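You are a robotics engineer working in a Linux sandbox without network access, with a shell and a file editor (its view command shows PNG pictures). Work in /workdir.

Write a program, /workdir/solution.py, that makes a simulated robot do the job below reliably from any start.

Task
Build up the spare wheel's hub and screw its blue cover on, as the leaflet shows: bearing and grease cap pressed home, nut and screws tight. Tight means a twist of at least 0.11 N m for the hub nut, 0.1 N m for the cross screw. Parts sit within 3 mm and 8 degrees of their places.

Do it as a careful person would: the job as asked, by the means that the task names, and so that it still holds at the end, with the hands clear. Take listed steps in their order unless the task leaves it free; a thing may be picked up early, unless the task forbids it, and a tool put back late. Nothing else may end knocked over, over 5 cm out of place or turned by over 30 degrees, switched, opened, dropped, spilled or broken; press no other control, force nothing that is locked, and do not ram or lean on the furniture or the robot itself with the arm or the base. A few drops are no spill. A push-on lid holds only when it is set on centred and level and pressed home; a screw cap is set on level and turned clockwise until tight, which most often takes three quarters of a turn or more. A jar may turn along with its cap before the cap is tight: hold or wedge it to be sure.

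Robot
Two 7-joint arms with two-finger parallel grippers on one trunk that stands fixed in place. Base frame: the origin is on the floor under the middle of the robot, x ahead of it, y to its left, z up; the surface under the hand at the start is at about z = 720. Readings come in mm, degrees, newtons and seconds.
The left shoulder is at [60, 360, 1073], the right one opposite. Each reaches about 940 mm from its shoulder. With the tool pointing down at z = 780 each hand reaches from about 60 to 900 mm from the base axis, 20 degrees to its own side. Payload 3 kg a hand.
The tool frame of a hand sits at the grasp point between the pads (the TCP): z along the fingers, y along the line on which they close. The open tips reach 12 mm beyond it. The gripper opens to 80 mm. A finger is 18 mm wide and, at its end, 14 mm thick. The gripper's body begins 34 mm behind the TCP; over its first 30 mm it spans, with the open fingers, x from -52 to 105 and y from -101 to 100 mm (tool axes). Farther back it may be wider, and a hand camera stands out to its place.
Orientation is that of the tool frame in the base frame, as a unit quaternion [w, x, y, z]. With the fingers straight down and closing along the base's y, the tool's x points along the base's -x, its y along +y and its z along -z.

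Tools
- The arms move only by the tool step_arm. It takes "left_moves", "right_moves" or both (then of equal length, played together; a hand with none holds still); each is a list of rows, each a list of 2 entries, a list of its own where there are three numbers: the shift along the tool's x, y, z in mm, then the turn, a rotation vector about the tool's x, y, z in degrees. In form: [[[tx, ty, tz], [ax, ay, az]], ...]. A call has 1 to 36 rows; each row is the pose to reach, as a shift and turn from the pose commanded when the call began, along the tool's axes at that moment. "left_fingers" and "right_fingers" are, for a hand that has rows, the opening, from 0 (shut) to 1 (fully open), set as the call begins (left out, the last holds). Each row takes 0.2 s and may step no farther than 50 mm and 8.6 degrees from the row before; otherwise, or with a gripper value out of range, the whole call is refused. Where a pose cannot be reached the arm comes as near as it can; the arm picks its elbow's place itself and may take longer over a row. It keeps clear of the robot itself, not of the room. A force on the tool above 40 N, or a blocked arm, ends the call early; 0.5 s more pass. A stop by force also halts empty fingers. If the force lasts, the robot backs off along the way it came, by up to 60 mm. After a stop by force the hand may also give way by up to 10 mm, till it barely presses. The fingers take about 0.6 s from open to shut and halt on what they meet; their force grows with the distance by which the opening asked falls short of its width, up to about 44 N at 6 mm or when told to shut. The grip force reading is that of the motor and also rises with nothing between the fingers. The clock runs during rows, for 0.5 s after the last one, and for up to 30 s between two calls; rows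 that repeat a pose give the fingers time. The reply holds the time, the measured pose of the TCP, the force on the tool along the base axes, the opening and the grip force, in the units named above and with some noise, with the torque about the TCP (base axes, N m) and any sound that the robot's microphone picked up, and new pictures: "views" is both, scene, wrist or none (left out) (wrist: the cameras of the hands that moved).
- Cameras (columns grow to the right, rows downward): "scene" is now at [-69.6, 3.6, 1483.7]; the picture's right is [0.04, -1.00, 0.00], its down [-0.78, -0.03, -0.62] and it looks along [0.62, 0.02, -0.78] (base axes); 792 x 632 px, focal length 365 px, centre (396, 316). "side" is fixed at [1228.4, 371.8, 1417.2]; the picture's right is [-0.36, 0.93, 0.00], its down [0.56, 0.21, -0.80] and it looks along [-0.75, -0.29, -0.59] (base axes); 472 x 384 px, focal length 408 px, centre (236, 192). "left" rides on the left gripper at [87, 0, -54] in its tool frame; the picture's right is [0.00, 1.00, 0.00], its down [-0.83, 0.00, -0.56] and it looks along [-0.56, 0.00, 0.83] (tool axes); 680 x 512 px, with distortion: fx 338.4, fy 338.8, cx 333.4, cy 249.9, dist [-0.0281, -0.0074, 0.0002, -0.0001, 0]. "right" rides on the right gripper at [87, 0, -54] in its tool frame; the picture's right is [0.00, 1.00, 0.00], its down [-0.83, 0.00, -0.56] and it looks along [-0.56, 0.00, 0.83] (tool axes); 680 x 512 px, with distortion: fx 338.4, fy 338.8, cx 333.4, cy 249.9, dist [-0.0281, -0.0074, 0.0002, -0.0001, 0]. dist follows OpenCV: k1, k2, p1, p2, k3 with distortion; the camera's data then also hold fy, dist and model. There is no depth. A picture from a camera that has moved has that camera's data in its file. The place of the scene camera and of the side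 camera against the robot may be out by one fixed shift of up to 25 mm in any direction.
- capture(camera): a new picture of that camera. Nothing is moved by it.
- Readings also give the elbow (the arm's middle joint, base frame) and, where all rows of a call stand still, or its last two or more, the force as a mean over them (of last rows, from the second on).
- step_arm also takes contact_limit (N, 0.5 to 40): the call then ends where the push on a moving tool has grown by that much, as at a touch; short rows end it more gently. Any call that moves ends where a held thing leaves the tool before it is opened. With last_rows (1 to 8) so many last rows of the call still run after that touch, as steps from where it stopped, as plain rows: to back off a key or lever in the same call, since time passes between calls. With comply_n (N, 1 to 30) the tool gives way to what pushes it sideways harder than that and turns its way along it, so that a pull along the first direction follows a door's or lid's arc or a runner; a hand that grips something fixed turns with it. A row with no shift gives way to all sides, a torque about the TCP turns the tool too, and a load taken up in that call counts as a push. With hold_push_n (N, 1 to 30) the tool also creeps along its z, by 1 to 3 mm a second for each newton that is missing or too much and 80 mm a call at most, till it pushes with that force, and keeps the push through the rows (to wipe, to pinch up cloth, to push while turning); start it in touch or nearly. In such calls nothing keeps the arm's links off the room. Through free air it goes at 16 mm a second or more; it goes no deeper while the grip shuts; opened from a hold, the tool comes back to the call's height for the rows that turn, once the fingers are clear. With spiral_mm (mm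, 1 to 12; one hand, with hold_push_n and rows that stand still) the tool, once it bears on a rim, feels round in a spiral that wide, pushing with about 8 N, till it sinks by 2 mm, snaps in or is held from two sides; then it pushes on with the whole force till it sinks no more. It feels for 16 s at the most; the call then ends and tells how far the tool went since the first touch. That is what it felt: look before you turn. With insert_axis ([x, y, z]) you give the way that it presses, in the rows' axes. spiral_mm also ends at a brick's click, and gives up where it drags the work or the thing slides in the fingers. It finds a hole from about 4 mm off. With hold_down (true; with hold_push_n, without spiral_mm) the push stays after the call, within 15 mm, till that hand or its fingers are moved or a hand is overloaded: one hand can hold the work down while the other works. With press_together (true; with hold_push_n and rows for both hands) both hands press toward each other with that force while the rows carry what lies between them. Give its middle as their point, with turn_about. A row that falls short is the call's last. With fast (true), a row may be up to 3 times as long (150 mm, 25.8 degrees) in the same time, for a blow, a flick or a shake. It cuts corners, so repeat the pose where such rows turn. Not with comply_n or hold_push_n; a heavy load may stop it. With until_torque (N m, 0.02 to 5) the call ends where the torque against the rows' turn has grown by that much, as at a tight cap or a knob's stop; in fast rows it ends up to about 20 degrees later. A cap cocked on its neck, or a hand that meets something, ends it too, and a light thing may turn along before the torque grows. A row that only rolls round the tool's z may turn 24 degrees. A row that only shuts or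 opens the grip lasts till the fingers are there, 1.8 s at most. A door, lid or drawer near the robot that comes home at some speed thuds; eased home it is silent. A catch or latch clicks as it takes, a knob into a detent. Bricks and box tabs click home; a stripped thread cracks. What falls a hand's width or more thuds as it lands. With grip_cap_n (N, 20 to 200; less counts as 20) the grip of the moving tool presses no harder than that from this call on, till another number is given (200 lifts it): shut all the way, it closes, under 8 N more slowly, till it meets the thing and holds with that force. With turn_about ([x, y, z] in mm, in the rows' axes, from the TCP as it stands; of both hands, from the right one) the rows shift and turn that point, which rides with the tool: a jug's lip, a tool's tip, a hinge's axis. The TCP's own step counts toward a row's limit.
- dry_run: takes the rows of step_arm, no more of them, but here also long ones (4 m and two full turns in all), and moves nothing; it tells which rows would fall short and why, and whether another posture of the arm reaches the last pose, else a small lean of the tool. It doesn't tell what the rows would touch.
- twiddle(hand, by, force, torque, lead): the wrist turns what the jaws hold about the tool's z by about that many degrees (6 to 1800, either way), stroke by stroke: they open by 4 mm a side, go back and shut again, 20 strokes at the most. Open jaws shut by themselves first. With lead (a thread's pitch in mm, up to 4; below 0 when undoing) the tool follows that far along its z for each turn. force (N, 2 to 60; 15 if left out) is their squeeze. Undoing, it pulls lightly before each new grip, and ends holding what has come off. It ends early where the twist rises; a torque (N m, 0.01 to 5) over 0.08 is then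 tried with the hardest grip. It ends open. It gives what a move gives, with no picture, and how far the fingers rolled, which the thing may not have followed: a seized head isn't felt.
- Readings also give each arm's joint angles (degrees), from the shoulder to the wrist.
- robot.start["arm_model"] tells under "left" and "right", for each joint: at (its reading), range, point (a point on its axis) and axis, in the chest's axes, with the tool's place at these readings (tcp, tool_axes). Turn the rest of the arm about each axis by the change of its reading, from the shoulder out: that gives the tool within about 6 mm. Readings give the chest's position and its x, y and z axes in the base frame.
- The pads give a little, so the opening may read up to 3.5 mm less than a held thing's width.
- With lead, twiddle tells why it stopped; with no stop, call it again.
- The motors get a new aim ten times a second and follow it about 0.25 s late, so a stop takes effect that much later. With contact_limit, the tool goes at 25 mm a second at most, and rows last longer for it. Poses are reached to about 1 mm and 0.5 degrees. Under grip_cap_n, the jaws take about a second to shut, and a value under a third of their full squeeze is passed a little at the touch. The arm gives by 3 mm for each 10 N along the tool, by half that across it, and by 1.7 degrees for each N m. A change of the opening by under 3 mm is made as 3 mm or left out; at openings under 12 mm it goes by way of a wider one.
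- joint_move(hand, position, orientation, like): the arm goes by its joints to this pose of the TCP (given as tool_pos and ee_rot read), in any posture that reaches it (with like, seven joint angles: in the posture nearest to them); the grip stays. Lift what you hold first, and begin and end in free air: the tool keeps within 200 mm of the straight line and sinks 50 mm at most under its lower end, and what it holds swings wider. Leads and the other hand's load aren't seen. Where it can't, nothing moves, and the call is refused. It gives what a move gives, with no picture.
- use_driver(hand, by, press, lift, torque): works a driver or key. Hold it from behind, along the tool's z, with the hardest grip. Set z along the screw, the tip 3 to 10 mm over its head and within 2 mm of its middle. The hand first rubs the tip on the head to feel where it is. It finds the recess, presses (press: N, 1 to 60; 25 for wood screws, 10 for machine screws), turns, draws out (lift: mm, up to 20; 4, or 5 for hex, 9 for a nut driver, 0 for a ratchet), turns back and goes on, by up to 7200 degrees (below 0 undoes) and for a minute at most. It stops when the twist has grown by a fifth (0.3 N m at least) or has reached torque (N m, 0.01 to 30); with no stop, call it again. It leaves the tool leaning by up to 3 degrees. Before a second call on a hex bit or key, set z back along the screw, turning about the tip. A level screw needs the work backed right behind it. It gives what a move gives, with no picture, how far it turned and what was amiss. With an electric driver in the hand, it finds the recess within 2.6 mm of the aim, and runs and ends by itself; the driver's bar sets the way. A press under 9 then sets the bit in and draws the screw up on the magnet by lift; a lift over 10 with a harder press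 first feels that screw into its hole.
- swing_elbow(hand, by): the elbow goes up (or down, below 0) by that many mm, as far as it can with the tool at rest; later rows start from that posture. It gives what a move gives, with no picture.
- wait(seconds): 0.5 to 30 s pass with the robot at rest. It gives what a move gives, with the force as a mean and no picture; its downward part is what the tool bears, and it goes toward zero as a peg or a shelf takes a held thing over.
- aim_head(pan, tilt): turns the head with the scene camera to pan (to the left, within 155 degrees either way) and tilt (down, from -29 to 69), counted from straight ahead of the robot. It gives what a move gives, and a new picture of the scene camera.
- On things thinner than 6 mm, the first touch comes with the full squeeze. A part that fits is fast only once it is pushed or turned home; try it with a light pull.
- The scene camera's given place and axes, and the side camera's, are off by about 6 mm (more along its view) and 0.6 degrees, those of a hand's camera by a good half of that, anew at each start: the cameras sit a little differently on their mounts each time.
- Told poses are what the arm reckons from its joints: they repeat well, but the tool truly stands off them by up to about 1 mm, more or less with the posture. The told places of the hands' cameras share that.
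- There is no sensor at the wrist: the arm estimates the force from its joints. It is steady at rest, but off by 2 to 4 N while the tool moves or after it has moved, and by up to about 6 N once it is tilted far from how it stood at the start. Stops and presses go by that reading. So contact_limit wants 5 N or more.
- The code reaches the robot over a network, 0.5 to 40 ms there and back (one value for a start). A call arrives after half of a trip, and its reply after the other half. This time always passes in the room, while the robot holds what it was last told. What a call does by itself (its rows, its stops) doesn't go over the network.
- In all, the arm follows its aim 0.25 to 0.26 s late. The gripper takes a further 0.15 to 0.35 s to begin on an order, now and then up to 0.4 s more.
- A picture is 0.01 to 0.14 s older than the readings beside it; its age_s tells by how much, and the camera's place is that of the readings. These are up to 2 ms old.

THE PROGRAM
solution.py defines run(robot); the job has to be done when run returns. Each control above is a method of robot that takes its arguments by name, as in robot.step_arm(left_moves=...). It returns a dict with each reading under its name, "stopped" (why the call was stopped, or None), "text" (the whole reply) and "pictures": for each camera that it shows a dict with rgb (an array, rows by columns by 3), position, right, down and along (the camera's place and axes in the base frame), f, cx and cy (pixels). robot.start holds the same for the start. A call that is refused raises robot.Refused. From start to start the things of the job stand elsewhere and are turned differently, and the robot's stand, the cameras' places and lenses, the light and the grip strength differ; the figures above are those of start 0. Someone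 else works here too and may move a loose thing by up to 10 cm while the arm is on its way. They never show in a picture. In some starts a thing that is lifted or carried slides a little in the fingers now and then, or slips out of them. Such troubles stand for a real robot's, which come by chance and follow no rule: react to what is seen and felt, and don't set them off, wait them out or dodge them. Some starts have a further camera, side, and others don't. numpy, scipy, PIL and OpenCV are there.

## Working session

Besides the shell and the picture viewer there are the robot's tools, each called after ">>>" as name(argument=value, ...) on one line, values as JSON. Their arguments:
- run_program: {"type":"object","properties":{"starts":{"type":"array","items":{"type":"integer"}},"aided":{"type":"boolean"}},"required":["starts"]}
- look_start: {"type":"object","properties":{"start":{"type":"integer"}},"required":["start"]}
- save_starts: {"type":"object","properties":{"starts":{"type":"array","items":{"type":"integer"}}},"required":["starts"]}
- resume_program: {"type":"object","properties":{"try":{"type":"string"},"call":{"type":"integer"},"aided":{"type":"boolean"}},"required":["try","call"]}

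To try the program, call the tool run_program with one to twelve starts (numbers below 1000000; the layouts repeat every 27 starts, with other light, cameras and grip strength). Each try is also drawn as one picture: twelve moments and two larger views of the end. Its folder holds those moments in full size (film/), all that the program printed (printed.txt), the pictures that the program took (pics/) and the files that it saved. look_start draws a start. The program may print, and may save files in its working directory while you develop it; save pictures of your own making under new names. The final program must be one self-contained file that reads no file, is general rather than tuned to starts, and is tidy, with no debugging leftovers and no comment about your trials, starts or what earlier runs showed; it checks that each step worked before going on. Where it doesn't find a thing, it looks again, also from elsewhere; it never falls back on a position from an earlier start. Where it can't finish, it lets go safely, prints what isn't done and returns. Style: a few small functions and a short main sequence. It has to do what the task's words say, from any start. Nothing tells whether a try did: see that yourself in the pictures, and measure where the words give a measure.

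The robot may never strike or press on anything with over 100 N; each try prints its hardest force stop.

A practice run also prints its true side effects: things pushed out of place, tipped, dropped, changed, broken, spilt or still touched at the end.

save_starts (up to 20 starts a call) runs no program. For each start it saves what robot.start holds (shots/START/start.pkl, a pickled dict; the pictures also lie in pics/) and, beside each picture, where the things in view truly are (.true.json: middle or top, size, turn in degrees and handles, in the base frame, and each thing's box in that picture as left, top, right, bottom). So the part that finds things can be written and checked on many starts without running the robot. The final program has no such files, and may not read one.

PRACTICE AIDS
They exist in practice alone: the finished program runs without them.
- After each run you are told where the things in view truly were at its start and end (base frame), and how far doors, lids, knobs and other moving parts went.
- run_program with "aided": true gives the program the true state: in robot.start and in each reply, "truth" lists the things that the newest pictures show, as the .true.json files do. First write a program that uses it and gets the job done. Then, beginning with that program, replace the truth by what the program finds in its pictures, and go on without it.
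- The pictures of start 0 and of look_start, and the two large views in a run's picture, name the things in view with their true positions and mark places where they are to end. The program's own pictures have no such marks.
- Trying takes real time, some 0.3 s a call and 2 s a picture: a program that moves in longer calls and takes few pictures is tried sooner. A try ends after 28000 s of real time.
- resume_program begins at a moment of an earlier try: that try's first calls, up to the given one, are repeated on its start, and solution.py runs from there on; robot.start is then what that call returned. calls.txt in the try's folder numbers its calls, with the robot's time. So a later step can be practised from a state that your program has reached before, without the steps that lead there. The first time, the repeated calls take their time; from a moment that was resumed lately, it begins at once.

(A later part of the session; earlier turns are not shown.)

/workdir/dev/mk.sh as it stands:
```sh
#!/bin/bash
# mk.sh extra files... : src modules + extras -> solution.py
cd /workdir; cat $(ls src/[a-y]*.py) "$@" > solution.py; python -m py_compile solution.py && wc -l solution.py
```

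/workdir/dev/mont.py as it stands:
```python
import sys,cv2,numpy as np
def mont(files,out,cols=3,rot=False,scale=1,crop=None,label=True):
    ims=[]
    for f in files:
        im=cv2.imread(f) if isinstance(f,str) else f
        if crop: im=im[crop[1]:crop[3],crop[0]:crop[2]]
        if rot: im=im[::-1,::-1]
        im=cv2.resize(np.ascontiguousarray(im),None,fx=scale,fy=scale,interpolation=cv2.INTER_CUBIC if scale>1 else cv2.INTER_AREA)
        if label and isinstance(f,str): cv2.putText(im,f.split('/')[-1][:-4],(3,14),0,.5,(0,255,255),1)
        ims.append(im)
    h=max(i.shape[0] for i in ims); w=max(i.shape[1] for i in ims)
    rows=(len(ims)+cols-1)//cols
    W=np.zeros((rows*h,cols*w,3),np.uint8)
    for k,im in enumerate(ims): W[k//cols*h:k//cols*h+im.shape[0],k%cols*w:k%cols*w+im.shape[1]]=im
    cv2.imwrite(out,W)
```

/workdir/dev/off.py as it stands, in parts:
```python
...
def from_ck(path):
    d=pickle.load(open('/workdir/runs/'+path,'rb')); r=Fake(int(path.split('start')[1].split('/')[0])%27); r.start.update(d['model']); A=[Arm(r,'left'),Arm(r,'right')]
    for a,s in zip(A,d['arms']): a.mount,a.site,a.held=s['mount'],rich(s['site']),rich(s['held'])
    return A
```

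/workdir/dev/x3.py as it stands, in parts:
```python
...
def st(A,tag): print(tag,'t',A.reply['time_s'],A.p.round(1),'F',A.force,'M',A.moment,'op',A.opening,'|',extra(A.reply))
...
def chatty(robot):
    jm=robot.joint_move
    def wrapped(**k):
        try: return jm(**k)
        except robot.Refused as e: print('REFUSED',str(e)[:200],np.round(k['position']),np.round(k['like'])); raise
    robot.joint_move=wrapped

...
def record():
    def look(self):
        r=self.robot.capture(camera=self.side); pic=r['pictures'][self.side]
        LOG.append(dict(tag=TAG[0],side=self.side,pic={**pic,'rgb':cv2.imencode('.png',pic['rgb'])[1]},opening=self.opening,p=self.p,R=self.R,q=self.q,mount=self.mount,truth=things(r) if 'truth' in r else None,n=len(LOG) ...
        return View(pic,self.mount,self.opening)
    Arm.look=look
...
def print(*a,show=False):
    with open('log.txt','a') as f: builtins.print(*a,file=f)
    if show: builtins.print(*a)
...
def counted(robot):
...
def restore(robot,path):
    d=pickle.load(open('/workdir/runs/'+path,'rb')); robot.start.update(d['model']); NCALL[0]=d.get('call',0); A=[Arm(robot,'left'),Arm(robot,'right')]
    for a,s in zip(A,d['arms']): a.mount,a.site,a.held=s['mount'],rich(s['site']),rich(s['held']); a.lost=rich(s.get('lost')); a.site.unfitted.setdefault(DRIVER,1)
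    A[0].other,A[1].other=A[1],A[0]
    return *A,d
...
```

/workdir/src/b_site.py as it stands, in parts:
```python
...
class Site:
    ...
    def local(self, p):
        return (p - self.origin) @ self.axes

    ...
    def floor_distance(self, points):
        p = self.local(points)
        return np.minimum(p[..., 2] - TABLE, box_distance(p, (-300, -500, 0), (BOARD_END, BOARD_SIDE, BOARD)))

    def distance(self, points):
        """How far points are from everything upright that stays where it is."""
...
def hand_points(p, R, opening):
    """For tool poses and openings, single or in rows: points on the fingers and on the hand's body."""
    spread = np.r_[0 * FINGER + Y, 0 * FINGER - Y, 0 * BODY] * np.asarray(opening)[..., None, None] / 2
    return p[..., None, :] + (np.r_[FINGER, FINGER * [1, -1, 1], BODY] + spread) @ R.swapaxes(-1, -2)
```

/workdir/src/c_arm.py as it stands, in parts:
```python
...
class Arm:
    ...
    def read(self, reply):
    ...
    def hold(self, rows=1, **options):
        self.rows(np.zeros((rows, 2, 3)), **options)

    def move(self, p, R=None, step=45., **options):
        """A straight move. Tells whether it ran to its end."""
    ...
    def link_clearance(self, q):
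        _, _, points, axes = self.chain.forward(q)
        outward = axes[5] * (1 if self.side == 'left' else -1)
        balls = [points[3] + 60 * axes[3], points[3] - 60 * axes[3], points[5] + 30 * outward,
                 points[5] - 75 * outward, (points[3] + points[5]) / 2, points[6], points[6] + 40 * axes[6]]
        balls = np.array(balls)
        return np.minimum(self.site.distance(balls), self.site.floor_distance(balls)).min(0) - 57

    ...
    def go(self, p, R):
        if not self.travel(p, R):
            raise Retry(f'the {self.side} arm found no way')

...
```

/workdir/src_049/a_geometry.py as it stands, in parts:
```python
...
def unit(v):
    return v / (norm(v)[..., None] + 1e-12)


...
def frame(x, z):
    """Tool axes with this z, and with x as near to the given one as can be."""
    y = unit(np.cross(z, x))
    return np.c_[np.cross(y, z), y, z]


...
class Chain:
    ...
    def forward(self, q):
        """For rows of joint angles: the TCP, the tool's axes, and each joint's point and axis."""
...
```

>>> run_program(starts=[0,1,3,4,6,7,16,19,20], aided=true)

```text
start 0: the program ran to its end; ended at 1746 s after 1190 calls; force stops 3, the hardest at 40 N; side effects: none; picture: runs/050_start0/film.png
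truly, at the start (base frame, mm): spacer middle [676.0, 323.0, 730.0], turned -28.0 degrees; dust seal middle [672.0, 513.0, 732.0], turned 8.0 degrees; axle washer middle [562.0, 345.0, 743.0], turned -90.0 degrees; rubber bush middle [559.0, 419.0, 737.0], turned -46.0 degrees; rubber bush middle [521.0, 426.0, 737.0], turned -29.0 degrees; rubber bush middle [487.0, 386.0, 737.0], turned -90.0 degrees; rubber bush middle [623.0, 382.0, 737.0], turned 146.0 degrees; blue cover middle [452.0, -300.0, 772.0], turned -90.0 degrees; ball bearing middle [721.0, 325.0, 725.0], turned 6.0 degrees; hub nut middle [603.0, 328.0, 737.0], turned 59.0 degrees; grease cap middle [562.0, 509.0, 751.0], turned -149.0 degrees; cross screw middle [510.0, 536.0, 724.0], turned 71.0 degrees; cross screw middle [662.0, 472.0, 734.0], turned 106.0 degrees; cross screw middle [404.0, 402.0, 736.0], turned -45.0 degrees; cross screw middle [432.0, 339.0, 743.0], turned -90.0 degrees; spare wheel middle [437.0, 65.0, 779.0], turned -90.0 degrees
truly, at the end (base frame, mm): spacer middle [437.0, 66.0, 798.0], turned -132.0 degrees; dust seal middle [437.0, 66.0, 797.0], turned -126.0 degrees; axle washer middle [437.0, 65.0, 805.0], turned -90.0 degrees; rubber bush middle [362.0, 139.0, 816.0], turned 0.0 degrees; rubber bush middle [510.0, -8.0, 816.0], turned -88.0 degrees; rubber bush middle [363.0, -8.0, 816.0], turned -74.0 degrees; rubber bush middle [510.0, 140.0, 816.0], turned -129.0 degrees; blue cover middle [437.0, 64.0, 837.0], turned -89.0 degrees; ball bearing middle [437.0, 65.0, 788.0], turned 11.0 degrees; hub nut middle [437.0, 65.0, 811.0], turned 165.0 degrees; grease cap middle [437.0, 65.0, 803.0], turned -9.0 degrees; cross screw middle [510.0, 536.0, 724.0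], turned 71.0 degrees; cross screw middle [510.0, 139.0, 816.0], turned 134.0 degrees; cross screw middle [517.0, 394.0, 736.0], turned -46.0 degrees; cross screw middle [511.0, -8.0, 816.0], turned -172.0 degrees; cross screwdriver middle [336.0, 393.0, 747.0], turned 89.0 degrees
GIVEUP put screw 3 in it went wrong too often

start 1: the program ran to its end; ended at 972 s after 613 calls; force stops 3, the hardest at 40 N; side effects: fw driver is still touched; picture: runs/050_start1/film.png
truly, at the start (base frame, mm): spacer middle [622.0, 405.0, 737.0], turned -90.0 degrees; dust seal middle [646.0, 473.0, 735.0], turned -31.0 degrees; axle washer middle [562.0, 345.0, 743.0], turned -90.0 degrees; rubber bush middle [491.0, 503.0, 737.0], turned 35.0 degrees; rubber bush middle [379.0, 534.0, 725.0], turned -73.0 degrees; rubber bush middle [522.0, 307.0, 737.0], turned -91.0 degrees; rubber bush middle [719.0, 329.0, 725.0], turned 108.0 degrees; blue cover middle [452.0, -300.0, 772.0], turned -90.0 degrees; ball bearing middle [623.0, 317.0, 737.0], turned 79.0 degrees; hub nut middle [562.0, 405.0, 737.0], turned -90.0 degrees; grease cap middle [397.0, 433.0, 751.0], turned 9.0 degrees; cross screw middle [523.0, 473.0, 736.0], turned -157.0 degrees; cross screw middle [568.0, 537.0, 731.0], turned 61.0 degrees; cross screw middle [432.0, 386.0, 743.0], turned -90.0 degrees; cross screw middle [432.0, 339.0, 743.0], turned -90.0 degrees; spare wheel middle [437.0, 65.0, 779.0], turned -90.0 degrees
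truly, at the end (base frame, mm): spacer middle [436.0, 48.0, 798.0], turned -84.0 degrees; dust seal middle [437.0, 49.0, 797.0], turned -61.0 degrees; axle washer middle [437.0, 48.0, 805.0], turned -82.0 degrees; rubber bush middle [472.0, 75.0, 791.0], turned 18.0 degrees; rubber bush middle [379.0, 534.0, 725.0], turned -73.0 degrees; rubber bush middle [506.0, 125.0, 816.0], turned -116.0 degrees; rubber bush middle [513.0, -22.0, 816.0], turned -177.0 degrees; blue cover middle [452.0, -300.0, 772.0], turned -90.0 degrees; ball bearing middle [436.0, 48.0, 788.0], turned 50.0 degrees; hub nut middle [436.0, 48.0, 811.0], turned 2.0 degrees; grease cap middle [436.0, 48.0, 803.0], turned 7.0 degrees; cross screw middle [522.0, 474.0, 736.0], turned 148.0 degrees; cross screw middle [568.0, 537.0, 731.0], turned 61.0 degrees; cross screw middle [432.0, 386.0, 743.0], turned -90.0 degrees; cross screw middle [432.0, 339.0, 743.0], turned -90.0 degrees; cross screwdriver middle [336.0, 394.0, 792.0], turned 90.0 degrees
GIVEUP seat bush 3 it went wrong too often

start 3: the program ran to its end; ended at 1448 s after 951 calls; force stops 2, the hardest at 40 N; side effects: none; picture: runs/050_start3/film.png
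truly, at the start (base frame, mm): spacer middle [774.0, 422.0, 725.0], turned 54.0 degrees; dust seal middle [497.0, 580.0, 732.0], turned 32.0 degrees; axle washer middle [612.0, 395.0, 743.0], turned -90.0 degrees; rubber bush middle [677.0, 568.0, 737.0], turned -50.0 degrees; rubber bush middle [619.0, 498.0, 737.0], turned 73.0 degrees; rubber bush middle [771.0, 363.0, 725.0], turned -87.0 degrees; rubber bush middle [611.0, 438.0, 737.0], turned 46.0 degrees; blue cover middle [502.0, -250.0, 772.0], turned -90.0 degrees; ball bearing middle [685.0, 414.0, 737.0], turned -36.0 degrees; hub nut middle [734.0, 414.0, 725.0], turned -15.0 degrees; grease cap middle [593.0, 565.0, 751.0], turned 16.0 degrees; cross screw middle [401.0, 566.0, 736.0], turned 104.0 degrees; cross screw middle [433.0, 472.0, 736.0], turned 74.0 degrees; cross screw middle [482.0, 436.0, 743.0], turned -90.0 degrees; cross screw middle [482.0, 389.0, 743.0], turned -90.0 degrees; spare wheel middle [487.0, 115.0, 779.0], turned -90.0 degrees
truly, at the end (base frame, mm): spacer middle [486.0, 115.0, 798.0], turned 55.0 degrees; dust seal middle [486.0, 115.0, 797.0], turned 124.0 degrees; axle washer middle [486.0, 115.0, 805.0], turned -96.0 degrees; rubber bush middle [412.0, 42.0, 816.0], turned 89.0 degrees; rubber bush middle [560.0, 42.0, 816.0], turned 148.0 degrees; rubber bush middle [413.0, 189.0, 816.0], turned -64.0 degrees; rubber bush middle [560.0, 189.0, 816.0], turned 116.0 degrees; blue cover middle [488.0, 116.0, 836.0], turned -91.0 degrees; ball bearing middle [486.0, 115.0, 788.0], turned -36.0 degrees; hub nut middle [486.0, 115.0, 811.0], turned 10.0 degrees; grease cap middle [486.0, 115.0, 803.0], turned 103.0 degrees; cross screw middle [567.0, 446.0,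 736.0], turned -151.0 degrees; cross screw middle [560.0, 42.0, 816.0], turned 93.0 degrees; cross screwdriver middle [386.0, 445.0, 747.0], turned 90.0 degrees; spare wheel middle [486.0, 115.0, 779.0], turned -90.0 degrees; wheel board middle [482.0, 95.0, 738.0], turned -90.0 degrees
GIVEUP put screw 4 in it went wrong too often

start 4: the program ran to its end; ended at 1112 s after 743 calls; force stops 1, the hardest at 40 N; side effects: none; picture: runs/050_start4/film.png
truly, at the start (base frame, mm): spacer middle [792.0, 399.0, 725.0], turned -159.0 degrees; dust seal middle [773.0, 460.0, 732.0], turned 166.0 degrees; axle washer middle [662.0, 345.0, 743.0], turned -90.0 degrees; rubber bush middle [674.0, 533.0, 725.0], turned -135.0 degrees; rubber bush middle [511.0, 451.0, 737.0], turned -127.0 degrees; rubber bush middle [587.0, 386.0, 737.0], turned -90.0 degrees; rubber bush middle [664.0, 403.0, 737.0], turned -69.0 degrees; blue cover middle [552.0, -300.0, 772.0], turned -90.0 degrees; ball bearing middle [722.0, 345.0, 737.0], turned -90.0 degrees; hub nut middle [816.0, 394.0, 725.0], turned 120.0 degrees; grease cap middle [665.0, 464.0, 751.0], turned 53.0 degrees; cross screw middle [525.0, 529.0, 730.0], turned 71.0 degrees; cross screw middle [539.0, 531.0, 724.0], turned 95.0 degrees; cross screw middle [483.0, 403.0, 736.0], turned -177.0 degrees; cross screw middle [532.0, 339.0, 743.0], turned -90.0 degrees; spare wheel middle [537.0, 65.0, 779.0], turned -90.0 degrees
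truly, at the end (base frame, mm): spacer middle [537.0, 65.0, 798.0], turned -154.0 degrees; dust seal middle [537.0, 64.0, 797.0], turned 161.0 degrees; axle washer middle [537.0, 65.0, 805.0], turned -85.0 degrees; rubber bush middle [464.0, 138.0, 816.0], turned 177.0 degrees; rubber bush middle [463.0, -8.0, 816.0], turned 177.0 degrees; rubber bush middle [610.0, -9.0, 816.0], turned -87.0 degrees; rubber bush middle [611.0, 138.0, 816.0], turned -102.0 degrees; blue cover middle [537.0, 63.0, 837.0], turned -90.0 degrees; ball bearing middle [537.0, 65.0, 788.0], turned -90.0 degrees; hub nut middle [537.0, 65.0, 811.0], turned -164.0 degrees; grease cap middle [537.0, 65.0, 803.0], turned 34.0 degrees; cross screw middle [539.0, 531.0, 724.0], turned 95.0 degrees; cross screw middle [483.0, 403.0, 736.0], turned -177.0 degrees; cross screw middle [611.0, -9.0, 816.0], turned 166.0 degrees; cross screwdriver middle [438.0, 391.0, 747.0], turned 90.0 degrees; spare wheel middle [537.0, 65.0, 779.0], turned -90.0 degrees
GIVEUP put screw 3 in it went wrong too often

start 6: the program ran to its end; ended at 1304 s after 835 calls; force stops 1, the hardest at 40 N; side effects: fw driver is still touched; picture: runs/050_start6/film.png
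truly, at the start (base frame, mm): spacer middle [622.0, 313.0, 737.0], turned 132.0 degrees; dust seal middle [439.0, 510.0, 735.0], turned 147.0 degrees; axle washer middle [562.0, 345.0, 743.0], turned -90.0 degrees; rubber bush middle [492.0, 541.0, 728.0], turned -140.0 degrees; rubber bush middle [628.0, 538.0, 728.0], turned 179.0 degrees; rubber bush middle [701.0, 334.0, 728.0], turned -58.0 degrees; rubber bush middle [714.0, 364.0, 725.0], turned 174.0 degrees; blue cover middle [452.0, -300.0, 772.0], turned -90.0 degrees; ball bearing middle [559.0, 408.0, 737.0], turned 178.0 degrees; hub nut middle [720.0, 404.0, 725.0], turned -37.0 degrees; grease cap middle [554.0, 475.0, 751.0], turned -90.0 degrees; cross screw middle [470.0, 447.0, 736.0], turned 103.0 degrees; cross screw middle [375.0, 456.0, 736.0], turned -2.0 degrees; cross screw middle [432.0, 386.0, 743.0], turned -90.0 degrees; cross screw middle [432.0, 339.0, 743.0], turned -90.0 degrees; spare wheel middle [437.0, 65.0, 779.0], turned -90.0 degrees
truly, at the end (base frame, mm): spacer middle [437.0, 65.0, 798.0], turned 129.0 degrees; dust seal middle [437.0, 66.0, 797.0], turned -94.0 degrees; axle washer middle [437.0, 65.0, 805.0], turned -85.0 degrees; rubber bush middle [511.0, 138.0, 816.0], turned -121.0 degrees; rubber bush middle [511.0, -8.0, 817.0], turned -163.0 degrees; blue cover middle [452.0, -300.0, 772.0], turned -90.0 degrees; ball bearing middle [437.0, 65.0, 788.0], turned 174.0 degrees; hub nut middle [437.0, 65.0, 811.0], turned 95.0 degrees; grease cap middle [437.0, 65.0, 803.0], turned -121.0 degrees; cross screw middle [432.0, 386.0, 743.0], turned -90.0 degrees; cross screw middle [432.0, 339.0, 743.0], turned -90.0 degrees; cross screwdriver middle [334.0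, 400.0, 793.0], turned 89.0 degrees; spare wheel middle [437.0, 65.0, 779.0], turned -90.0 degrees; wheel board middle [432.0, 45.0, 738.0], turned -90.0 degrees; old engine middle [585.0, -756.0, 852.0], turned -90.0 degrees
GIVEUP seat bush 3 it went wrong too often

start 7: the program ran to its end; ended at 1128 s after 752 calls; force stops 0; side effects: none; picture: runs/050_start7/film.png
truly, at the start (base frame, mm): spacer middle [601.0, 540.0, 737.0], turned -175.0 degrees; dust seal middle [652.0, 560.0, 735.0], turned -30.0 degrees; axle washer middle [562.0, 495.0, 743.0], turned -90.0 degrees; rubber bush middle [491.0, 645.0, 737.0], turned 145.0 degrees; rubber bush middle [460.0, 591.0, 737.0], turned -167.0 degrees; rubber bush middle [487.0, 536.0, 737.0], turned -90.0 degrees; rubber bush middle [605.0, 492.0, 737.0], turned -37.0 degrees; blue cover middle [452.0, -150.0, 772.0], turned -90.0 degrees; ball bearing middle [666.0, 471.0, 737.0], turned 89.0 degrees; hub nut middle [562.0, 555.0, 737.0], turned -90.0 degrees; grease cap middle [589.0, 654.0, 751.0], turned 146.0 degrees; cross screw middle [394.0, 619.0, 736.0], turned 20.0 degrees; cross screw middle [394.0, 589.0, 736.0], turned -82.0 degrees; cross screw middle [432.0, 536.0, 743.0], turned -90.0 degrees; cross screw middle [432.0, 489.0, 743.0], turned -90.0 degrees; spare wheel middle [437.0, 215.0, 779.0], turned -90.0 degrees
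truly, at the end (base frame, mm): spacer middle [437.0, 214.0, 798.0], turned -174.0 degrees; dust seal middle [437.0, 214.0, 797.0], turned -22.0 degrees; axle washer middle [437.0, 215.0, 805.0], turned -95.0 degrees; rubber bush middle [511.0, 142.0, 816.0], turned -169.0 degrees; rubber bush middle [364.0, 289.0, 816.0], turned 111.0 degrees; rubber bush middle [511.0, 289.0, 816.0], turned -86.0 degrees; rubber bush middle [364.0, 141.0, 816.0], turned -29.0 degrees; blue cover middle [438.0, 216.0, 836.0], turned -91.0 degrees; ball bearing middle [437.0, 215.0, 788.0], turned 93.0 degrees; hub nut middle [437.0, 215.0, 811.0], turned 103.0 degrees; grease cap middle [437.0, 215.0, 803.0], turned -104.0 degrees; cross screw middle [526.0, 555.0, 736.0], turned -18.0 degrees; cross screw middle [511.0, 141.0, 816.0], turned 120.0 degrees; cross screwdriver middle [337.0, 540.0, 747.0], turned 90.0 degrees; spare wheel middle [437.0, 215.0, 779.0], turned -90.0 degrees; leaflet middle [809.0, 249.0, 853.0], turned -92.0 degrees
GIVEUP put screw 4 in it went wrong too often

start 16: the program ran to its end; ended at 1396 s after 852 calls; force stops 0; side effects: fw screw0 is still touched; picture: runs/050_start16/film.png
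truly, at the start (base frame, mm): spacer middle [801.0, 377.0, 725.0], turned -169.0 degrees; dust seal middle [571.0, 559.0, 735.0], turned -84.0 degrees; axle washer middle [662.0, 395.0, 743.0], turned -90.0 degrees; rubber bush middle [565.0, 498.0, 737.0], turned -131.0 degrees; rubber bush middle [479.0, 527.0, 737.0], turned -3.0 degrees; rubber bush middle [828.0, 452.0, 725.0], turned 114.0 degrees; rubber bush middle [763.0, 431.0, 737.0], turned -124.0 degrees; blue cover middle [552.0, -250.0, 772.0], turned -90.0 degrees; ball bearing middle [726.0, 380.0, 737.0], turned -84.0 degrees; hub nut middle [704.0, 457.0, 737.0], turned 110.0 degrees; grease cap middle [753.0, 572.0, 750.0], turned -12.0 degrees; cross screw middle [681.0, 543.0, 736.0], turned 102.0 degrees; cross screw middle [476.0, 486.0, 736.0], turned -109.0 degrees; cross screw middle [532.0, 436.0, 743.0], turned -90.0 degrees; cross screw middle [537.0, 358.0, 736.0], turned -46.0 degrees; spare wheel middle [537.0, 115.0, 779.0], turned -90.0 degrees
truly, at the end (base frame, mm): spacer middle [537.0, 116.0, 798.0], turned 175.0 degrees; dust seal middle [536.0, 116.0, 797.0], turned -110.0 degrees; axle washer middle [537.0, 116.0, 805.0], turned -90.0 degrees; rubber bush middle [463.0, 189.0, 816.0], turned -48.0 degrees; rubber bush middle [610.0, 42.0, 816.0], turned 34.0 degrees; rubber bush middle [611.0, 189.0, 815.0], turned 92.0 degrees; rubber bush middle [462.0, 41.0, 818.0], turned -100.0 degrees; blue cover middle [531.0, 111.0, 838.0], turned -87.0 degrees; ball bearing middle [537.0, 115.0, 788.0], turned -80.0 degrees; hub nut middle [537.0, 115.0, 811.0], turned -134.0 degrees; grease cap middle [537.0, 115.0, 803.0], turned 38.0 degrees; cross screw middle [612.0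, 187.0, 833.0], turned -24.0 degrees; cross screw middle [475.0, 486.0, 736.0], turned -165.0 degrees; cross screw middle [610.0, 42.0, 817.0], turned -86.0 degrees; cross screw middle [536.0, 357.0, 736.0], turned -102.0 degrees; spare wheel middle [537.0, 115.0, 779.0], turned -90.0 degrees
GIVEUP put screw 2 in it went wrong too often

start 19: the program ran to its end; ended at 1140 s after 740 calls; force stops 0; side effects: fw driver is still touched; picture: runs/050_start19/film.png
truly, at the start (base frame, mm): spacer middle [484.0, 457.0, 737.0], turned -158.0 degrees; dust seal middle [582.0, 515.0, 735.0], turned -59.0 degrees; axle washer middle [562.0, 395.0, 743.0], turned -90.0 degrees; rubber bush middle [388.0, 478.0, 737.0], turned 6.0 degrees; rubber bush middle [363.0, 573.0, 737.0], turned 27.0 degrees; rubber bush middle [718.0, 423.0, 725.0], turned -94.0 degrees; rubber bush middle [660.0, 397.0, 737.0], turned -66.0 degrees; blue cover middle [452.0, -250.0, 772.0], turned -90.0 degrees; ball bearing middle [576.0, 458.0, 737.0], turned 69.0 degrees; hub nut middle [681.0, 465.0, 730.0], turned 105.0 degrees; grease cap middle [488.0, 554.0, 751.0], turned 159.0 degrees; cross screw middle [639.0, 563.0, 736.0], turned 116.0 degrees; cross screw middle [374.0, 529.0, 736.0], turned 154.0 degrees; cross screw middle [432.0, 436.0, 743.0], turned -90.0 degrees; cross screw middle [432.0, 389.0, 743.0], turned -90.0 degrees; spare wheel middle [437.0, 115.0, 779.0], turned -90.0 degrees
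truly, at the end (base frame, mm): spacer middle [446.0, 100.0, 798.0], turned -161.0 degrees; dust seal middle [446.0, 100.0, 797.0], turned -85.0 degrees; axle washer middle [446.0, 100.0, 805.0], turned -92.0 degrees; rubber bush middle [471.0, 351.0, 737.0], turned 137.0 degrees; rubber bush middle [370.0, 29.0, 816.0], turned 71.0 degrees; rubber bush middle [522.0, 171.0, 816.0], turned -159.0 degrees; rubber bush middle [517.0, 24.0, 816.0], turned -147.0 degrees; blue cover middle [452.0, -250.0, 772.0], turned -90.0 degrees; ball bearing middle [446.0, 100.0, 788.0], turned 72.0 degrees; hub nut middle [446.0, 100.0, 811.0], turned 63.0 degrees; grease cap middle [446.0, 100.0, 803.0], turned -119.0 degrees; cross screw middle [432.0, 436.0, 743.0], turned -90.0 degrees; cross screw middle [432.0, 389.0, 743.0], turned -90.0 degrees; cross screwdriver middle [560.0, 60.0, 1047.0], turned 89.0 degrees; spare wheel middle [446.0, 100.0, 779.0], turned -92.0 degrees; wheel board middle [432.0, 95.0, 738.0], turned -90.0 degrees
GIVEUP seat bush 4 it went wrong too often

start 20: the program ran to its end; ended at 5997 s after 3954 calls; force stops 6, the hardest at 40 N; side effects: none; picture: runs/050_start20/film.png
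truly, at the start (base frame, mm): spacer middle [722.0, 405.0, 737.0], turned -90.0 degrees; dust seal middle [772.0, 528.0, 730.0], turned -178.0 degrees; axle washer middle [662.0, 345.0, 743.0], turned -90.0 degrees; rubber bush middle [724.0, 535.0, 728.0], turned 0.0 degrees; rubber bush middle [485.0, 534.0, 728.0], turned -1.0 degrees; rubber bush middle [820.0, 330.0, 725.0], turned 112.0 degrees; rubber bush middle [658.0, 384.0, 737.0], turned 100.0 degrees; blue cover middle [552.0, -300.0, 772.0], turned -90.0 degrees; ball bearing middle [722.0, 345.0, 737.0], turned -90.0 degrees; hub nut middle [807.0, 401.0, 725.0], turned -28.0 degrees; grease cap middle [725.0, 468.0, 751.0], turned -101.0 degrees; cross screw middle [518.0, 533.0, 724.0], turned 106.0 degrees; cross screw middle [479.0, 420.0, 736.0], turned 73.0 degrees; cross screw middle [532.0, 386.0, 743.0], turned -90.0 degrees; cross screw middle [537.0, 312.0, 736.0], turned -51.0 degrees; spare wheel middle [537.0, 65.0, 779.0], turned -90.0 degrees
truly, at the end (base frame, mm): spacer middle [537.0, 64.0, 798.0], turned -89.0 degrees; dust seal middle [536.0, 64.0, 797.0], turned 156.0 degrees; axle washer middle [537.0, 65.0, 805.0], turned -85.0 degrees; rubber bush middle [837.0, 512.0, 728.0], turned 167.0 degrees; rubber bush middle [814.0, 513.0, 728.0], turned -44.0 degrees; rubber bush middle [611.0, -9.0, 816.0], turned -163.0 degrees; rubber bush middle [611.0, 138.0, 816.0], turned 179.0 degrees; blue cover middle [552.0, -300.0, 772.0], turned -90.0 degrees; ball bearing middle [537.0, 65.0, 788.0], turned -89.0 degrees; hub nut middle [537.0, 65.0, 811.0], turned -151.0 degrees; grease cap middle [537.0, 65.0, 803.0], turned -116.0 degrees; cross screw middle [832.0, 503.0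, 724.0], turned 86.0 degrees; cross screw middle [479.0, 420.0, 736.0], turned 73.0 degrees; cross screw middle [532.0, 386.0, 743.0], turned -90.0 degrees; cross screw middle [537.0, 312.0, 736.0], turned -51.0 degrees; cross screwdriver middle [436.0, 396.0, 747.0], turned 90.0 degrees
GIVEUP seat bush 3 it went wrong too often
```

```bash
cd /workdir; cat > dev/tr.sh <<'EOF'
#!/bin/bash
# tr.sh run starts... : troubles only
r=$1; shift
for k in "$@"; do echo "== $k"; grep -E "trying again|GIVEUP|^DONE|ALL DONE" runs/${r}_start$k/log.txt | sed -E 's/: trying again//; s/^DONE (.*) t ([0-9]+).*/[\1 \2]/; s/(press|put|seat|tighten|measure|fit) (the )?//; s/ (on|in) ([0-9]+)\]/ \2]/' | uniq -c | sed -E 's/^ +1 //; s/^ +//' | tr '\n' ';' | sed -E 's/(\[[^]]*\];)+(\[[^]]*\];)/\2/g'; echo; done
EOF
chmod +x dev/tr.sh; dev/tr.sh 050 0 1 3 4 6 7 16 19 20
```

```text
== 0
[bearing 99];the left arm was stopped on its way;[spacer 176];3 the left arm found no way;the screwdriver lies elsewhere;[screw 2 1665];8 the left arm was stopped on its way;GIVEUP screw 3 in it went wrong too often;
== 1
[grease cap 373];a part slipped out;[bush 2 464];the left arm found no way;2 the left arm was stopped on its way;5 the left arm found no way;GIVEUP bush 3 it went wrong too often;
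== 3
[spacer 120];a part slipped out;[hub nut 490];the grease cap lies elsewhere;[screw 3 1351];8 the left arm was stopped on its way;GIVEUP screw 4 in it went wrong too often;
== 4
[screw 2 1051];3 the left arm was stopped on its way;the screw lies elsewhere;4 the left arm was stopped on its way;GIVEUP screw 3 in it went wrong too often;
== 6
[bush 1 435];a part slipped out;[bush 2 520];the left arm found no way;the screwdriver lies elsewhere;2 the left arm found no way;the left arm was stopped on its way;the screwdriver lies elsewhere;2 the left arm found no way;GIVEUP bush 3 it went wrong too often;
== 7
[screw 3 1066];8 the left arm found no way;GIVEUP screw 4 in it went wrong too often;
== 16
[spacer 160];the fingers missed the dust seal;[screw 1 838];8 the screw did not go in;GIVEUP screw 2 in it went wrong too often;
== 19
[hub nut 356];the grease cap lies elsewhere;[bush 2 513];a part slipped out;[bush 3 596];the left arm found no way;the screwdriver lies elsewhere;2 the left arm found no way;4 the right hand missed the screwdriver;GIVEUP bush 4 it went wrong too often;
== 20
[bush 2 616];the screwdriver lies elsewhere;the left arm was stopped on its way;the left arm found no way;the screwdriver lies elsewhere;the left arm was stopped on its way;the left arm found no way;2 the rubber bush could not be brought upright;GIVEUP bush 3 it went wrong too often;
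```

```bash
cd /workdir; for k in 0 1 3 4 6 19 20; do echo "== $k"; grep -E "^STOP" runs/050_start$k/log.txt | grep -v "left the tool" | sed -E 's/ +/ /g; s/<module>>//; s/.*run>//;' | cut -c1-260 | head -4; done
```

```text
== 0
STOP call 86 stopped (left hand): the arm was blocked; the commanded pose is now the measured left [508.6, 333.1, 777.2] [-0.5, -1.2, -1.3] [-8.9, 27.1, 0.0, 134.0, 63.6, 51.3, 24.1] fetch>set_down>lower>go>travel><genexpr>>by_joints
persist>recover>move>rows
STOP call 300 stopped in row 8 (left hand): the force on the tool passed its limit at 40 N (th left [337.8, 327.5, 748.6] [-0.3, -0.9, 0.3] [-8.9, 20.8, -2.6, 159.0, -95.2, -1.1, -6.3] onto_axle>fetch>lay_driver_back>lower>feel>move>rows
STOP call 1124 stopped (left hand): the arm was blocked; the commanded pose is now the measured left [524.3, 402.4, 821.6] [2.3, -1.2, -0.7] [-14.8, 19.6, 3.7, 133.3, 31.2, 44.9, -138.9] start_screw>fetch>take>go>travel><genexpr>>by_joints
== 1
STOP call 401 stopped (left hand): the force on the tool passed its limit at 40 N (the reading left [417.1, 187.2, 838.8] [-1.2, 0.4, 2.7] [61.7, 5.6, -29.8, 156.7, 62.0, 14.0, -112.4] rake_out>take_driver>take>go>travel><genexpr>>by_joints
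STOP call 406 stopped (left hand): the force on the tool passed its limit at 40 N (the reading left [415.1, 218.6, 843.9] [0.3, -1.1, -0.6] [61.6, 3.0, -39.8, 156.3, 28.8, 26.7, -99.7] rake_out>take_driver>take>go>travel><genexpr>>by_joints
persist>recover>release>hold>rows
== 3
persist>start_screw>lower>hold>rows
STOP call 909 stopped (left hand): the arm was blocked; the commanded pose is now the measured left [568.9, 459.8, 812.1] [-2.9, 0.9, 3.9] [-17.9, 25.3, 2.3, 125.8, 32.0, 41.7, -134.0] start_screw>fetch>take>go>travel><genexpr>>by_joints
STOP call 914 stopped (left hand): the arm was blocked; the commanded pose is now the measured left [572.2, 451.6, 814.7] [-2.6, 0.2, 1.2] [-19.4, 25.4, 4.2, 125.4, 33.7, 42.6, -136.6] start_screw>fetch>take>go>travel><genexpr>>by_joints
STOP call 919 stopped (left hand): the arm was blocked; the commanded pose is now the measured left [573.1, 440.6, 816.7] [-2.0, -0.2, 0.2] [-19.0, 25.0, 5.0, 125.7, 32.9, 42.7, -135.4] start_screw>fetch>take>go>travel><genexpr>>by_joints
== 4
STOP call 698 stopped (left hand): the arm was blocked (hand on something outside); the comman left [497.8, 414.1, 800.0] [-0.2, -2.0, 2.1] [-3.0, 21.5, -8.7, 134.5, 31.4, 46.2, -158.9] start_screw>fetch>take>go>travel><genexpr>>by_joints
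persist>recover>move>rows
STOP call 703 stopped (left hand): the arm was blocked; the commanded pose is now the measured left [497.0, 412.5, 808.2] [-0.4, -1.0, 1.0] [-3.9, 20.0, -7.9, 135.1, 30.8, 46.9, -157.2] start_screw>fetch>take>go>travel><genexpr>>by_joints
persist>recover>move>rows
== 6
STOP call 556 stopped in row 7 (left hand): the arm was blocked (forearm on something outside) left [335.8, 328.6, 751.2] [1.2, -1.4, 1.3] [-24.1, 20.2, 11.4, 160.0, -96.1, 4.2, -8.8] seat_bush>fetch>lay_driver_back>lower>feel>move>rows
STOP call 652 stopped (left hand): the force on the tool passed its limit at 40 N (the reading left [427.1, 187.5, 836.8] [1.1, -2.2, 0.5] [75.9, 8.8, -44.9, 155.2, 48.2, 16.9, -101.1] rake_out>take_driver>take>go>travel><genexpr>>by_joints
== 19
== 20
STOP call 638 stopped in row 8 (left hand): the force on the tool passed its limit at 40 N (th left [437.4, 327.1, 746.7] [-0.6, 1.6, 0.8] [-9.2, 22.9, 6.5, 153.8, -34.0, 4.6, -59.6] fetch>rake_out>lay_driver_back>lower>feel>move>rows
STOP call 972 stopped (left hand): the force on the tool passed its limit at 40 N (the reading left [504.1, 219.8, 842.6] [1.0, 0.4, -0.5] [62.9, 16.1, -42.0, 143.7, 40.5, 25.6, -83.4] rake_out>lay_driver_back>lower>go>travel><genexpr>>by_joints
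STOP call 1135 stopped in row 8 (left hand): the force on the tool passed its limit at 40 N (th left [443.5, 328.3, 746.5] [-0.3, 2.8, 1.8] [-8.2, 23.2, 5.8, 153.1, -32.9, 4.8, -59.0] fetch>rake_out>lay_driver_back>lower>feel>move>rows
STOP call 1872 stopped in row 8 (left hand): the force on the tool passed its limit at 40 N (th left [439.6, 329.7, 746.2] [0.2, 0.1, 1.1] [-0.4, 22.5, 1.4, 155.2, -15.3, 2.4, -73.7] fetch>rake_out>lay_driver_back>lower>feel>move>rows
```

```bash
cd /workdir; for k in 0 1 3 4 6 19 20; do echo "== $k"; grep -E "^STOP" runs/050_start$k/log.txt | sed -E 's/ +/ /g' | cut -c1-230 | head -4; done; grep -c REFUSED runs/050_start*/log.txt | tr '\n' ' '
```

```text
== 0
STOP call 86 stopped (left hand): the arm was blocked; the commanded pose is now the measured left [508.6, 333.1, 777.2] [-0.5, -1.2, -1.3] [-8.9, 27.1, 0.0, 134.0, 63.6, 51.3, 24.1] fetch>set_down>lower>go>travel><genexpr>>by_joi
STOP call 88 stopped in row 3 (left hand): the arm was blocked; the commanded pose is now the left [508.0, 333.1, 815.6] [-1.7, -1.4, -0.6] [-8.5, 20.9, -0.7, 136.4, 60.8, 53.4, 28.1] _run_code><module>>run>persist>recover>move>ro
STOP call 300 stopped in row 8 (left hand): the force on the tool passed its limit at 40 N (th left [337.8, 327.5, 748.6] [-0.3, -0.9, 0.3] [-8.9, 20.8, -2.6, 159.0, -95.2, -1.1, -6.3] onto_axle>fetch>lay_driver_back>lower>feel>mo
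STOP call 1124 stopped (left hand): the arm was blocked; the commanded pose is now the measured left [524.3, 402.4, 821.6] [2.3, -1.2, -0.7] [-14.8, 19.6, 3.7, 133.3, 31.2, 44.9, -138.9] start_screw>fetch>take>go>travel><genexpr>>
== 1
STOP call 260 stopped (left hand): the held thing left the tool; the commanded pose is now the left [500.6, 72.9, 969.3] [1.4, -0.8, -0.8] [30.7, 1.9, 1.4, 133.9, 8.2, 39.4, -53.4] persist>seat_bush>lower>go>travel><genexpr>>by_jo
STOP call 401 stopped (left hand): the force on the tool passed its limit at 40 N (the reading left [417.1, 187.2, 838.8] [-1.2, 0.4, 2.7] [61.7, 5.6, -29.8, 156.7, 62.0, 14.0, -112.4] rake_out>take_driver>take>go>travel><genexpr>
STOP call 406 stopped (left hand): the force on the tool passed its limit at 40 N (the reading left [415.1, 218.6, 843.9] [0.3, -1.1, -0.6] [61.6, 3.0, -39.8, 156.3, 28.8, 26.7, -99.7] rake_out>take_driver>take>go>travel><genexpr>
STOP call 408 stopped in row 1 (left hand): the force on the tool passed its limit at 40 N (th left [414.1, 217.6, 844.7] [0.6, -1.4, 0.8] [61.6, 2.8, -39.7, 156.4, 28.9, 26.7, -99.1] <module>>run>persist>recover>release>hold>rows
== 3
STOP call 194 stopped (left hand): the held thing left the tool; the commanded pose is now the left [548.0, 444.5, 782.4] [0.3, 0.1, 0.7] [-14.2, 28.0, 4.4, 125.9, -5.1, 41.3, -181.7] fetch>set_down>lower>go>travel><genexpr>>by_jo
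STOP call 739 stopped in row 3 (left hand): the force on the tool passed its limit at 40 N (th left [555.3, 189.1, 847.9] [-0.2, 0.8, 2.8] [15.9, 17.8, 3.0, 133.0, -1.7, 28.9, -99.7] <module>>run>persist>start_screw>lower>hold>row
STOP call 909 stopped (left hand): the arm was blocked; the commanded pose is now the measured left [568.9, 459.8, 812.1] [-2.9, 0.9, 3.9] [-17.9, 25.3, 2.3, 125.8, 32.0, 41.7, -134.0] start_screw>fetch>take>go>travel><genexpr>>by
STOP call 914 stopped (left hand): the arm was blocked; the commanded pose is now the measured left [572.2, 451.6, 814.7] [-2.6, 0.2, 1.2] [-19.4, 25.4, 4.2, 125.4, 33.7, 42.6, -136.6] start_screw>fetch>take>go>travel><genexpr>>by
== 4
STOP call 698 stopped (left hand): the arm was blocked (hand on something outside); the comman left [497.8, 414.1, 800.0] [-0.2, -2.0, 2.1] [-3.0, 21.5, -8.7, 134.5, 31.4, 46.2, -158.9] start_screw>fetch>take>go>travel><genexpr>>b
STOP call 701 stopped in row 2 (left hand): the arm was blocked; the commanded pose is now the left [495.1, 413.9, 801.7] [0.9, -2.4, 0.2] [-3.0, 20.9, -8.8, 135.1, 31.2, 46.4, -158.6] _run_code><module>>run>persist>recover>move>r
STOP call 703 stopped (left hand): the arm was blocked; the commanded pose is now the measured left [497.0, 412.5, 808.2] [-0.4, -1.0, 1.0] [-3.9, 20.0, -7.9, 135.1, 30.8, 46.9, -157.2] start_screw>fetch>take>go>travel><genexpr>>b
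STOP call 706 stopped in row 2 (left hand): the arm was blocked; the commanded pose is now the left [495.9, 412.5, 815.0] [0.3, -0.4, 1.0] [-3.9, 18.9, -8.1, 135.5, 30.3, 47.4, -156.7] _run_code><module>>run>persist>recover>move>r
== 6
STOP call 337 stopped in row 3 (left hand): the held thing left the tool; the commanded pose i left [537.6, 391.6, 791.6] [2.7, -0.4, 1.9] [3.0, 27.0, -0.3, 126.7, -32.6, 49.3, -29.0] run>persist>seat_bush>fetch>take>move>rows
STOP call 556 stopped in row 7 (left hand): the arm was blocked (forearm on something outside) left [335.8, 328.6, 751.2] [1.2, -1.4, 1.3] [-24.1, 20.2, 11.4, 160.0, -96.1, 4.2, -8.8] seat_bush>fetch>lay_driver_back>lower>feel>mov
STOP call 652 stopped (left hand): the force on the tool passed its limit at 40 N (the reading left [427.1, 187.5, 836.8] [1.1, -2.2, 0.5] [75.9, 8.8, -44.9, 155.2, 48.2, 16.9, -101.1] rake_out>take_driver>take>go>travel><genexpr>
== 19
STOP call 373 stopped (left hand): the held thing left the tool; the commanded pose is now the left [468.2, 382.9, 904.4] [-1.6, -0.3, -0.2] [6.1, -5.7, -9.6, 154.3, -1.9, 31.3, 54.2] persist>seat_bush>lower>go>travel><genexpr>>by
== 20
STOP call 638 stopped in row 8 (left hand): the force on the tool passed its limit at 40 N (th left [437.4, 327.1, 746.7] [-0.6, 1.6, 0.8] [-9.2, 22.9, 6.5, 153.8, -34.0, 4.6, -59.6] fetch>rake_out>lay_driver_back>lower>feel>move>
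STOP call 972 stopped (left hand): the force on the tool passed its limit at 40 N (the reading left [504.1, 219.8, 842.6] [1.0, 0.4, -0.5] [62.9, 16.1, -42.0, 143.7, 40.5, 25.6, -83.4] rake_out>lay_driver_back>lower>go>travel><gen
STOP call 1135 stopped in row 8 (left hand): the force on the tool passed its limit at 40 N (th left [443.5, 328.3, 746.5] [-0.3, 2.8, 1.8] [-8.2, 23.2, 5.8, 153.1, -32.9, 4.8, -59.0] fetch>rake_out>lay_driver_back>lower>feel>move
STOP call 1872 stopped in row 8 (left hand): the force on the tool passed its limit at 40 N (th left [439.6, 329.7, 746.2] [0.2, 0.1, 1.1] [-0.4, 22.5, 1.4, 155.2, -15.3, 2.4, -73.7] fetch>rake_out>lay_driver_back>lower>feel>move>
runs/050_start0/log.txt:31 runs/050_start1/log.txt:22 runs/050_start16/log.txt:0 runs/050_start19/log.txt:54 runs/050_start20/log.txt:37 runs/050_start3/log.txt:7 runs/050_start4/log.txt:2 runs/050_start6/log.txt:80 runs/050_start7/log.txt:0 
```

```bash
cd /workdir; cat > dev/q1.py <<'EOF'
exec(open('/workdir/dev/off.py').read())
for k,ck,q in ((0,1,[-8.9,27.1,0.0,134.0,63.6,51.3,24.1]),(0,14,[-14.8,19.6,3.7,133.3,31.2,44.9,-138.9]),(3,14,[-17.9,25.3,2.3,125.8,32.0,41.7,-134.0]),(4,14,[-3.0,21.5,-8.7,134.5,31.4,46.2,-158.9]),(6,3,[-24.1,20.2,11.4,160.0,-96.1,4.2,-8.8]),(1,3,[61.7,5.6,-29.8,156.7,62.0,14.0,-112.4])):
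    L,R=from_ck(f'050_start{k}/ck_{ck}.pkl'); S=L.site; q=np.array(q)
    p,Rm,pts,ax=L.chain.forward(q[None]); h=hand_points(p[0],Rm[0],40.)
    d=S.distance(h); i=d.argmin(); f=S.floor_distance(h)
    print(k,'tcp',S.local(p[0]),'z',Rm[0][:,2]*100,'x',Rm[0][:,0]*100,'hand %.0f'%d[i],(h[i]-p[0])@Rm[0],S.local(h[i]),'floor %.0f'%f.min(),'link',L.link_clearance(q[None]),'elbow',S.local(pts[3][0]),'wrist',S.local(pts[5][0]),S.local(pts[6][0]),'leaf',np.array(S.leaflet))
EOF
python dev/q1.py; grep -n "" runs/050_start4/calls.txt | sed -n '695,699p' | cut -c1-420; grep -h -m2 "40 N" runs/050_start0/calls.txt | cut -c1-100
```

```text
0 tcp [ 70.9 268.6 777.2] z [ -1.6 -71.  -70.4] x [ -1.6 -70.4  71. ] hand 26 [ -9. -34.  12.] [104.9 265.6 762.4] floor 30 link [40.1] elbow [-162.9  328.6 1316.7] wrist [ 37.1 359.9 980. ] [ 72.5 339.6 847.6] leaf [-50.   0. 225.]
0 tcp [ 86.3 338.  821.4] z [-13.5 -42.  -89.8] x [ 17.6  88.1 -43.9] hand 19 [109. -15. -69.] [100.2 466.2 836.2] floor 73 link [26.7] elbow [-198.8  336.7 1343. ] wrist [  46.2  379.1 1038.9] [ 99.8 380.  911.1] leaf [-50.   0. 225.]
3 tcp [ 82.9 344.1 811.9] z [ -2.7 -39.1 -92. ] x [  2.5  92.  -39.1] hand 13 [109. -15. -69.] [ 72.6 471.8 833. ] floor 65 link [29.3] elbow [-225.8  305.5 1323.5] wrist [  23.7  370.9 1027.3] [ 85.6 383.1 903.9] leaf [ -2.   2. 225.]
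4 tcp [-39.7 349.3 799.2] z [-21.  -37.4 -90.3] x [ 46.8  77.3 -42.9] hand 18 [109. -15. -69.] [ 12.9 467.  814.7] floor 52 link [25.8] elbow [-286.7  317.4 1336.9] wrist [ -61.7  379.5 1021. ] [-18.6 386.7 889.5] leaf [ 34.   0. 225.]
6 tcp [-101.4  263.3  751.3] z [   0.9    0.7 -100. ] x [  2.6 100.    0.7] hand 13 [-52.  12. -45.] [-91.2 210.7 796. ] floor 7 link [14.4] elbow [-201.9  355.3 1341.6] wrist [-114.5  349.2  958.8] [-102.4  262.6  851.3] leaf [ 18.   0. 225.]
1 tcp [-20.1 122.2 838.8] z [  8.  -24.7 -96.6] x [ -8.2  96.4 -25.3] hand -1 [  9. -34.  12.] [-53.6 124.6 823. ] floor 91 link [52.4] elbow [-292.7  225.2 1380.4] wrist [-114.8  133.  1042.6] [-28.1 146.9 935.4] leaf [-50.   0. 225.]
695:695 1051.4 s capture
696:696 1052.1 s step_arm
697:697 1053.6 s joint_move
698:698 1055.4 s joint_move
699:699 1056.1 s step_arm
```

```bash
cd /workdir; ls runs/050_start4/film | head -20; python - <<'EOF'
import cv2,glob
f=sorted(glob.glob('/workdir/runs/050_start4/film/*'))
im=cv2.imread(f[-1]); print(f[-1],im.shape)
EOF
```

```text
00_0s.png
01_31s.png
02_86s.png
03_122s.png
04_172s.png
05_266s.png
06_371s.png
07_571s.png
08_670s.png
09_792s.png
10_978s.png
11_1112s.png
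/workdir/runs/050_start4/film/11_1112s.png (400, 640, 3)
```

View /workdir/runs/050_start4/film.png

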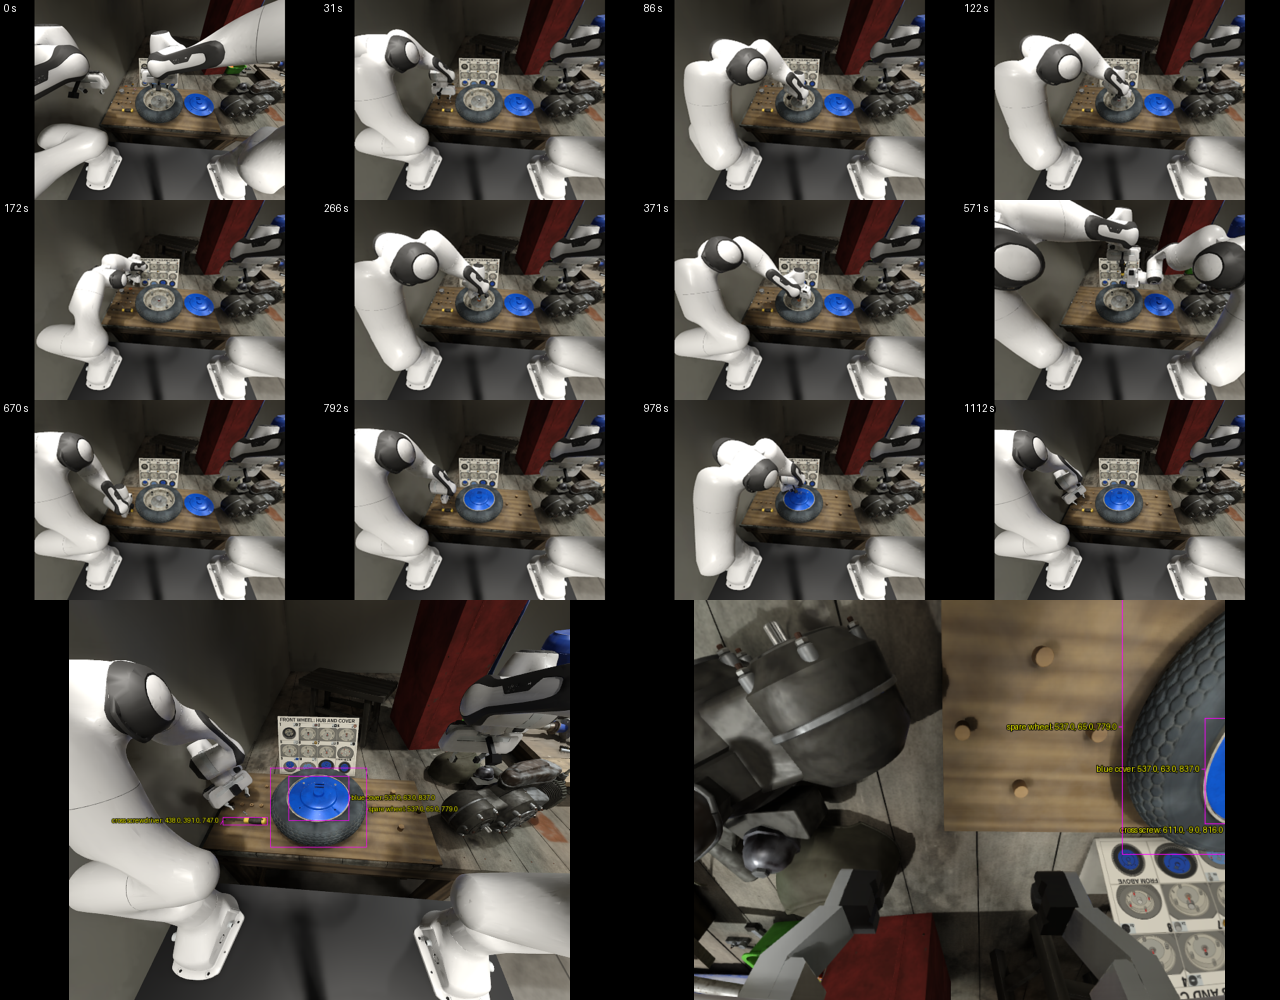

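```bash
cd /workdir; sed -n '83,88p' runs/050_start0/calls.txt; cat > dev/e15.py <<'EOF'
def run(robot):
    record(); chatty(robot); counted(robot)
    L,R,d=restore(robot,'050_start0/ck_2.pkl')
    print(robot.start['text'][:400],show=True)
    def snap(tag):
        pics=robot.aim_head(pan=35,tilt=45)['pictures']
        ims=[pics['scene']['rgb'],robot.capture(camera='side')['pictures']['side']['rgb'],R.look().picture['rgb']]
        cv2.imwrite('snap_%s.png'%tag,np.hstack([cv2.resize(i[:,:,::-1],(i.shape[1]*512//i.shape[0],512)) for i in ims]))
    L.hold(); st(L,'hold')
    R.go(np.array([640.,130,1010]),frame(unit(Z+0.*X),unit(np.array([-.15,1,.45]))))
    snap('a')
    for i in range(3):
        L.move(L.p+15*Z,step=8); print(L.p,L.q,L.reply['stopped'],show=True)
    for i in range(3):
        L.move(L.p-12*Y,step=8); print(L.p,L.q,L.reply['stopped'],show=True)
EOF
dev/mk.sh dev/x3.py dev/e15.py
```

```text
83 115.1 s step_arm
84 116.2 s step_arm
85 120.1 s joint_move
86 124.0 s joint_move
87 124.7 s step_arm
88 126.1 s step_arm
1924 solution.py
```

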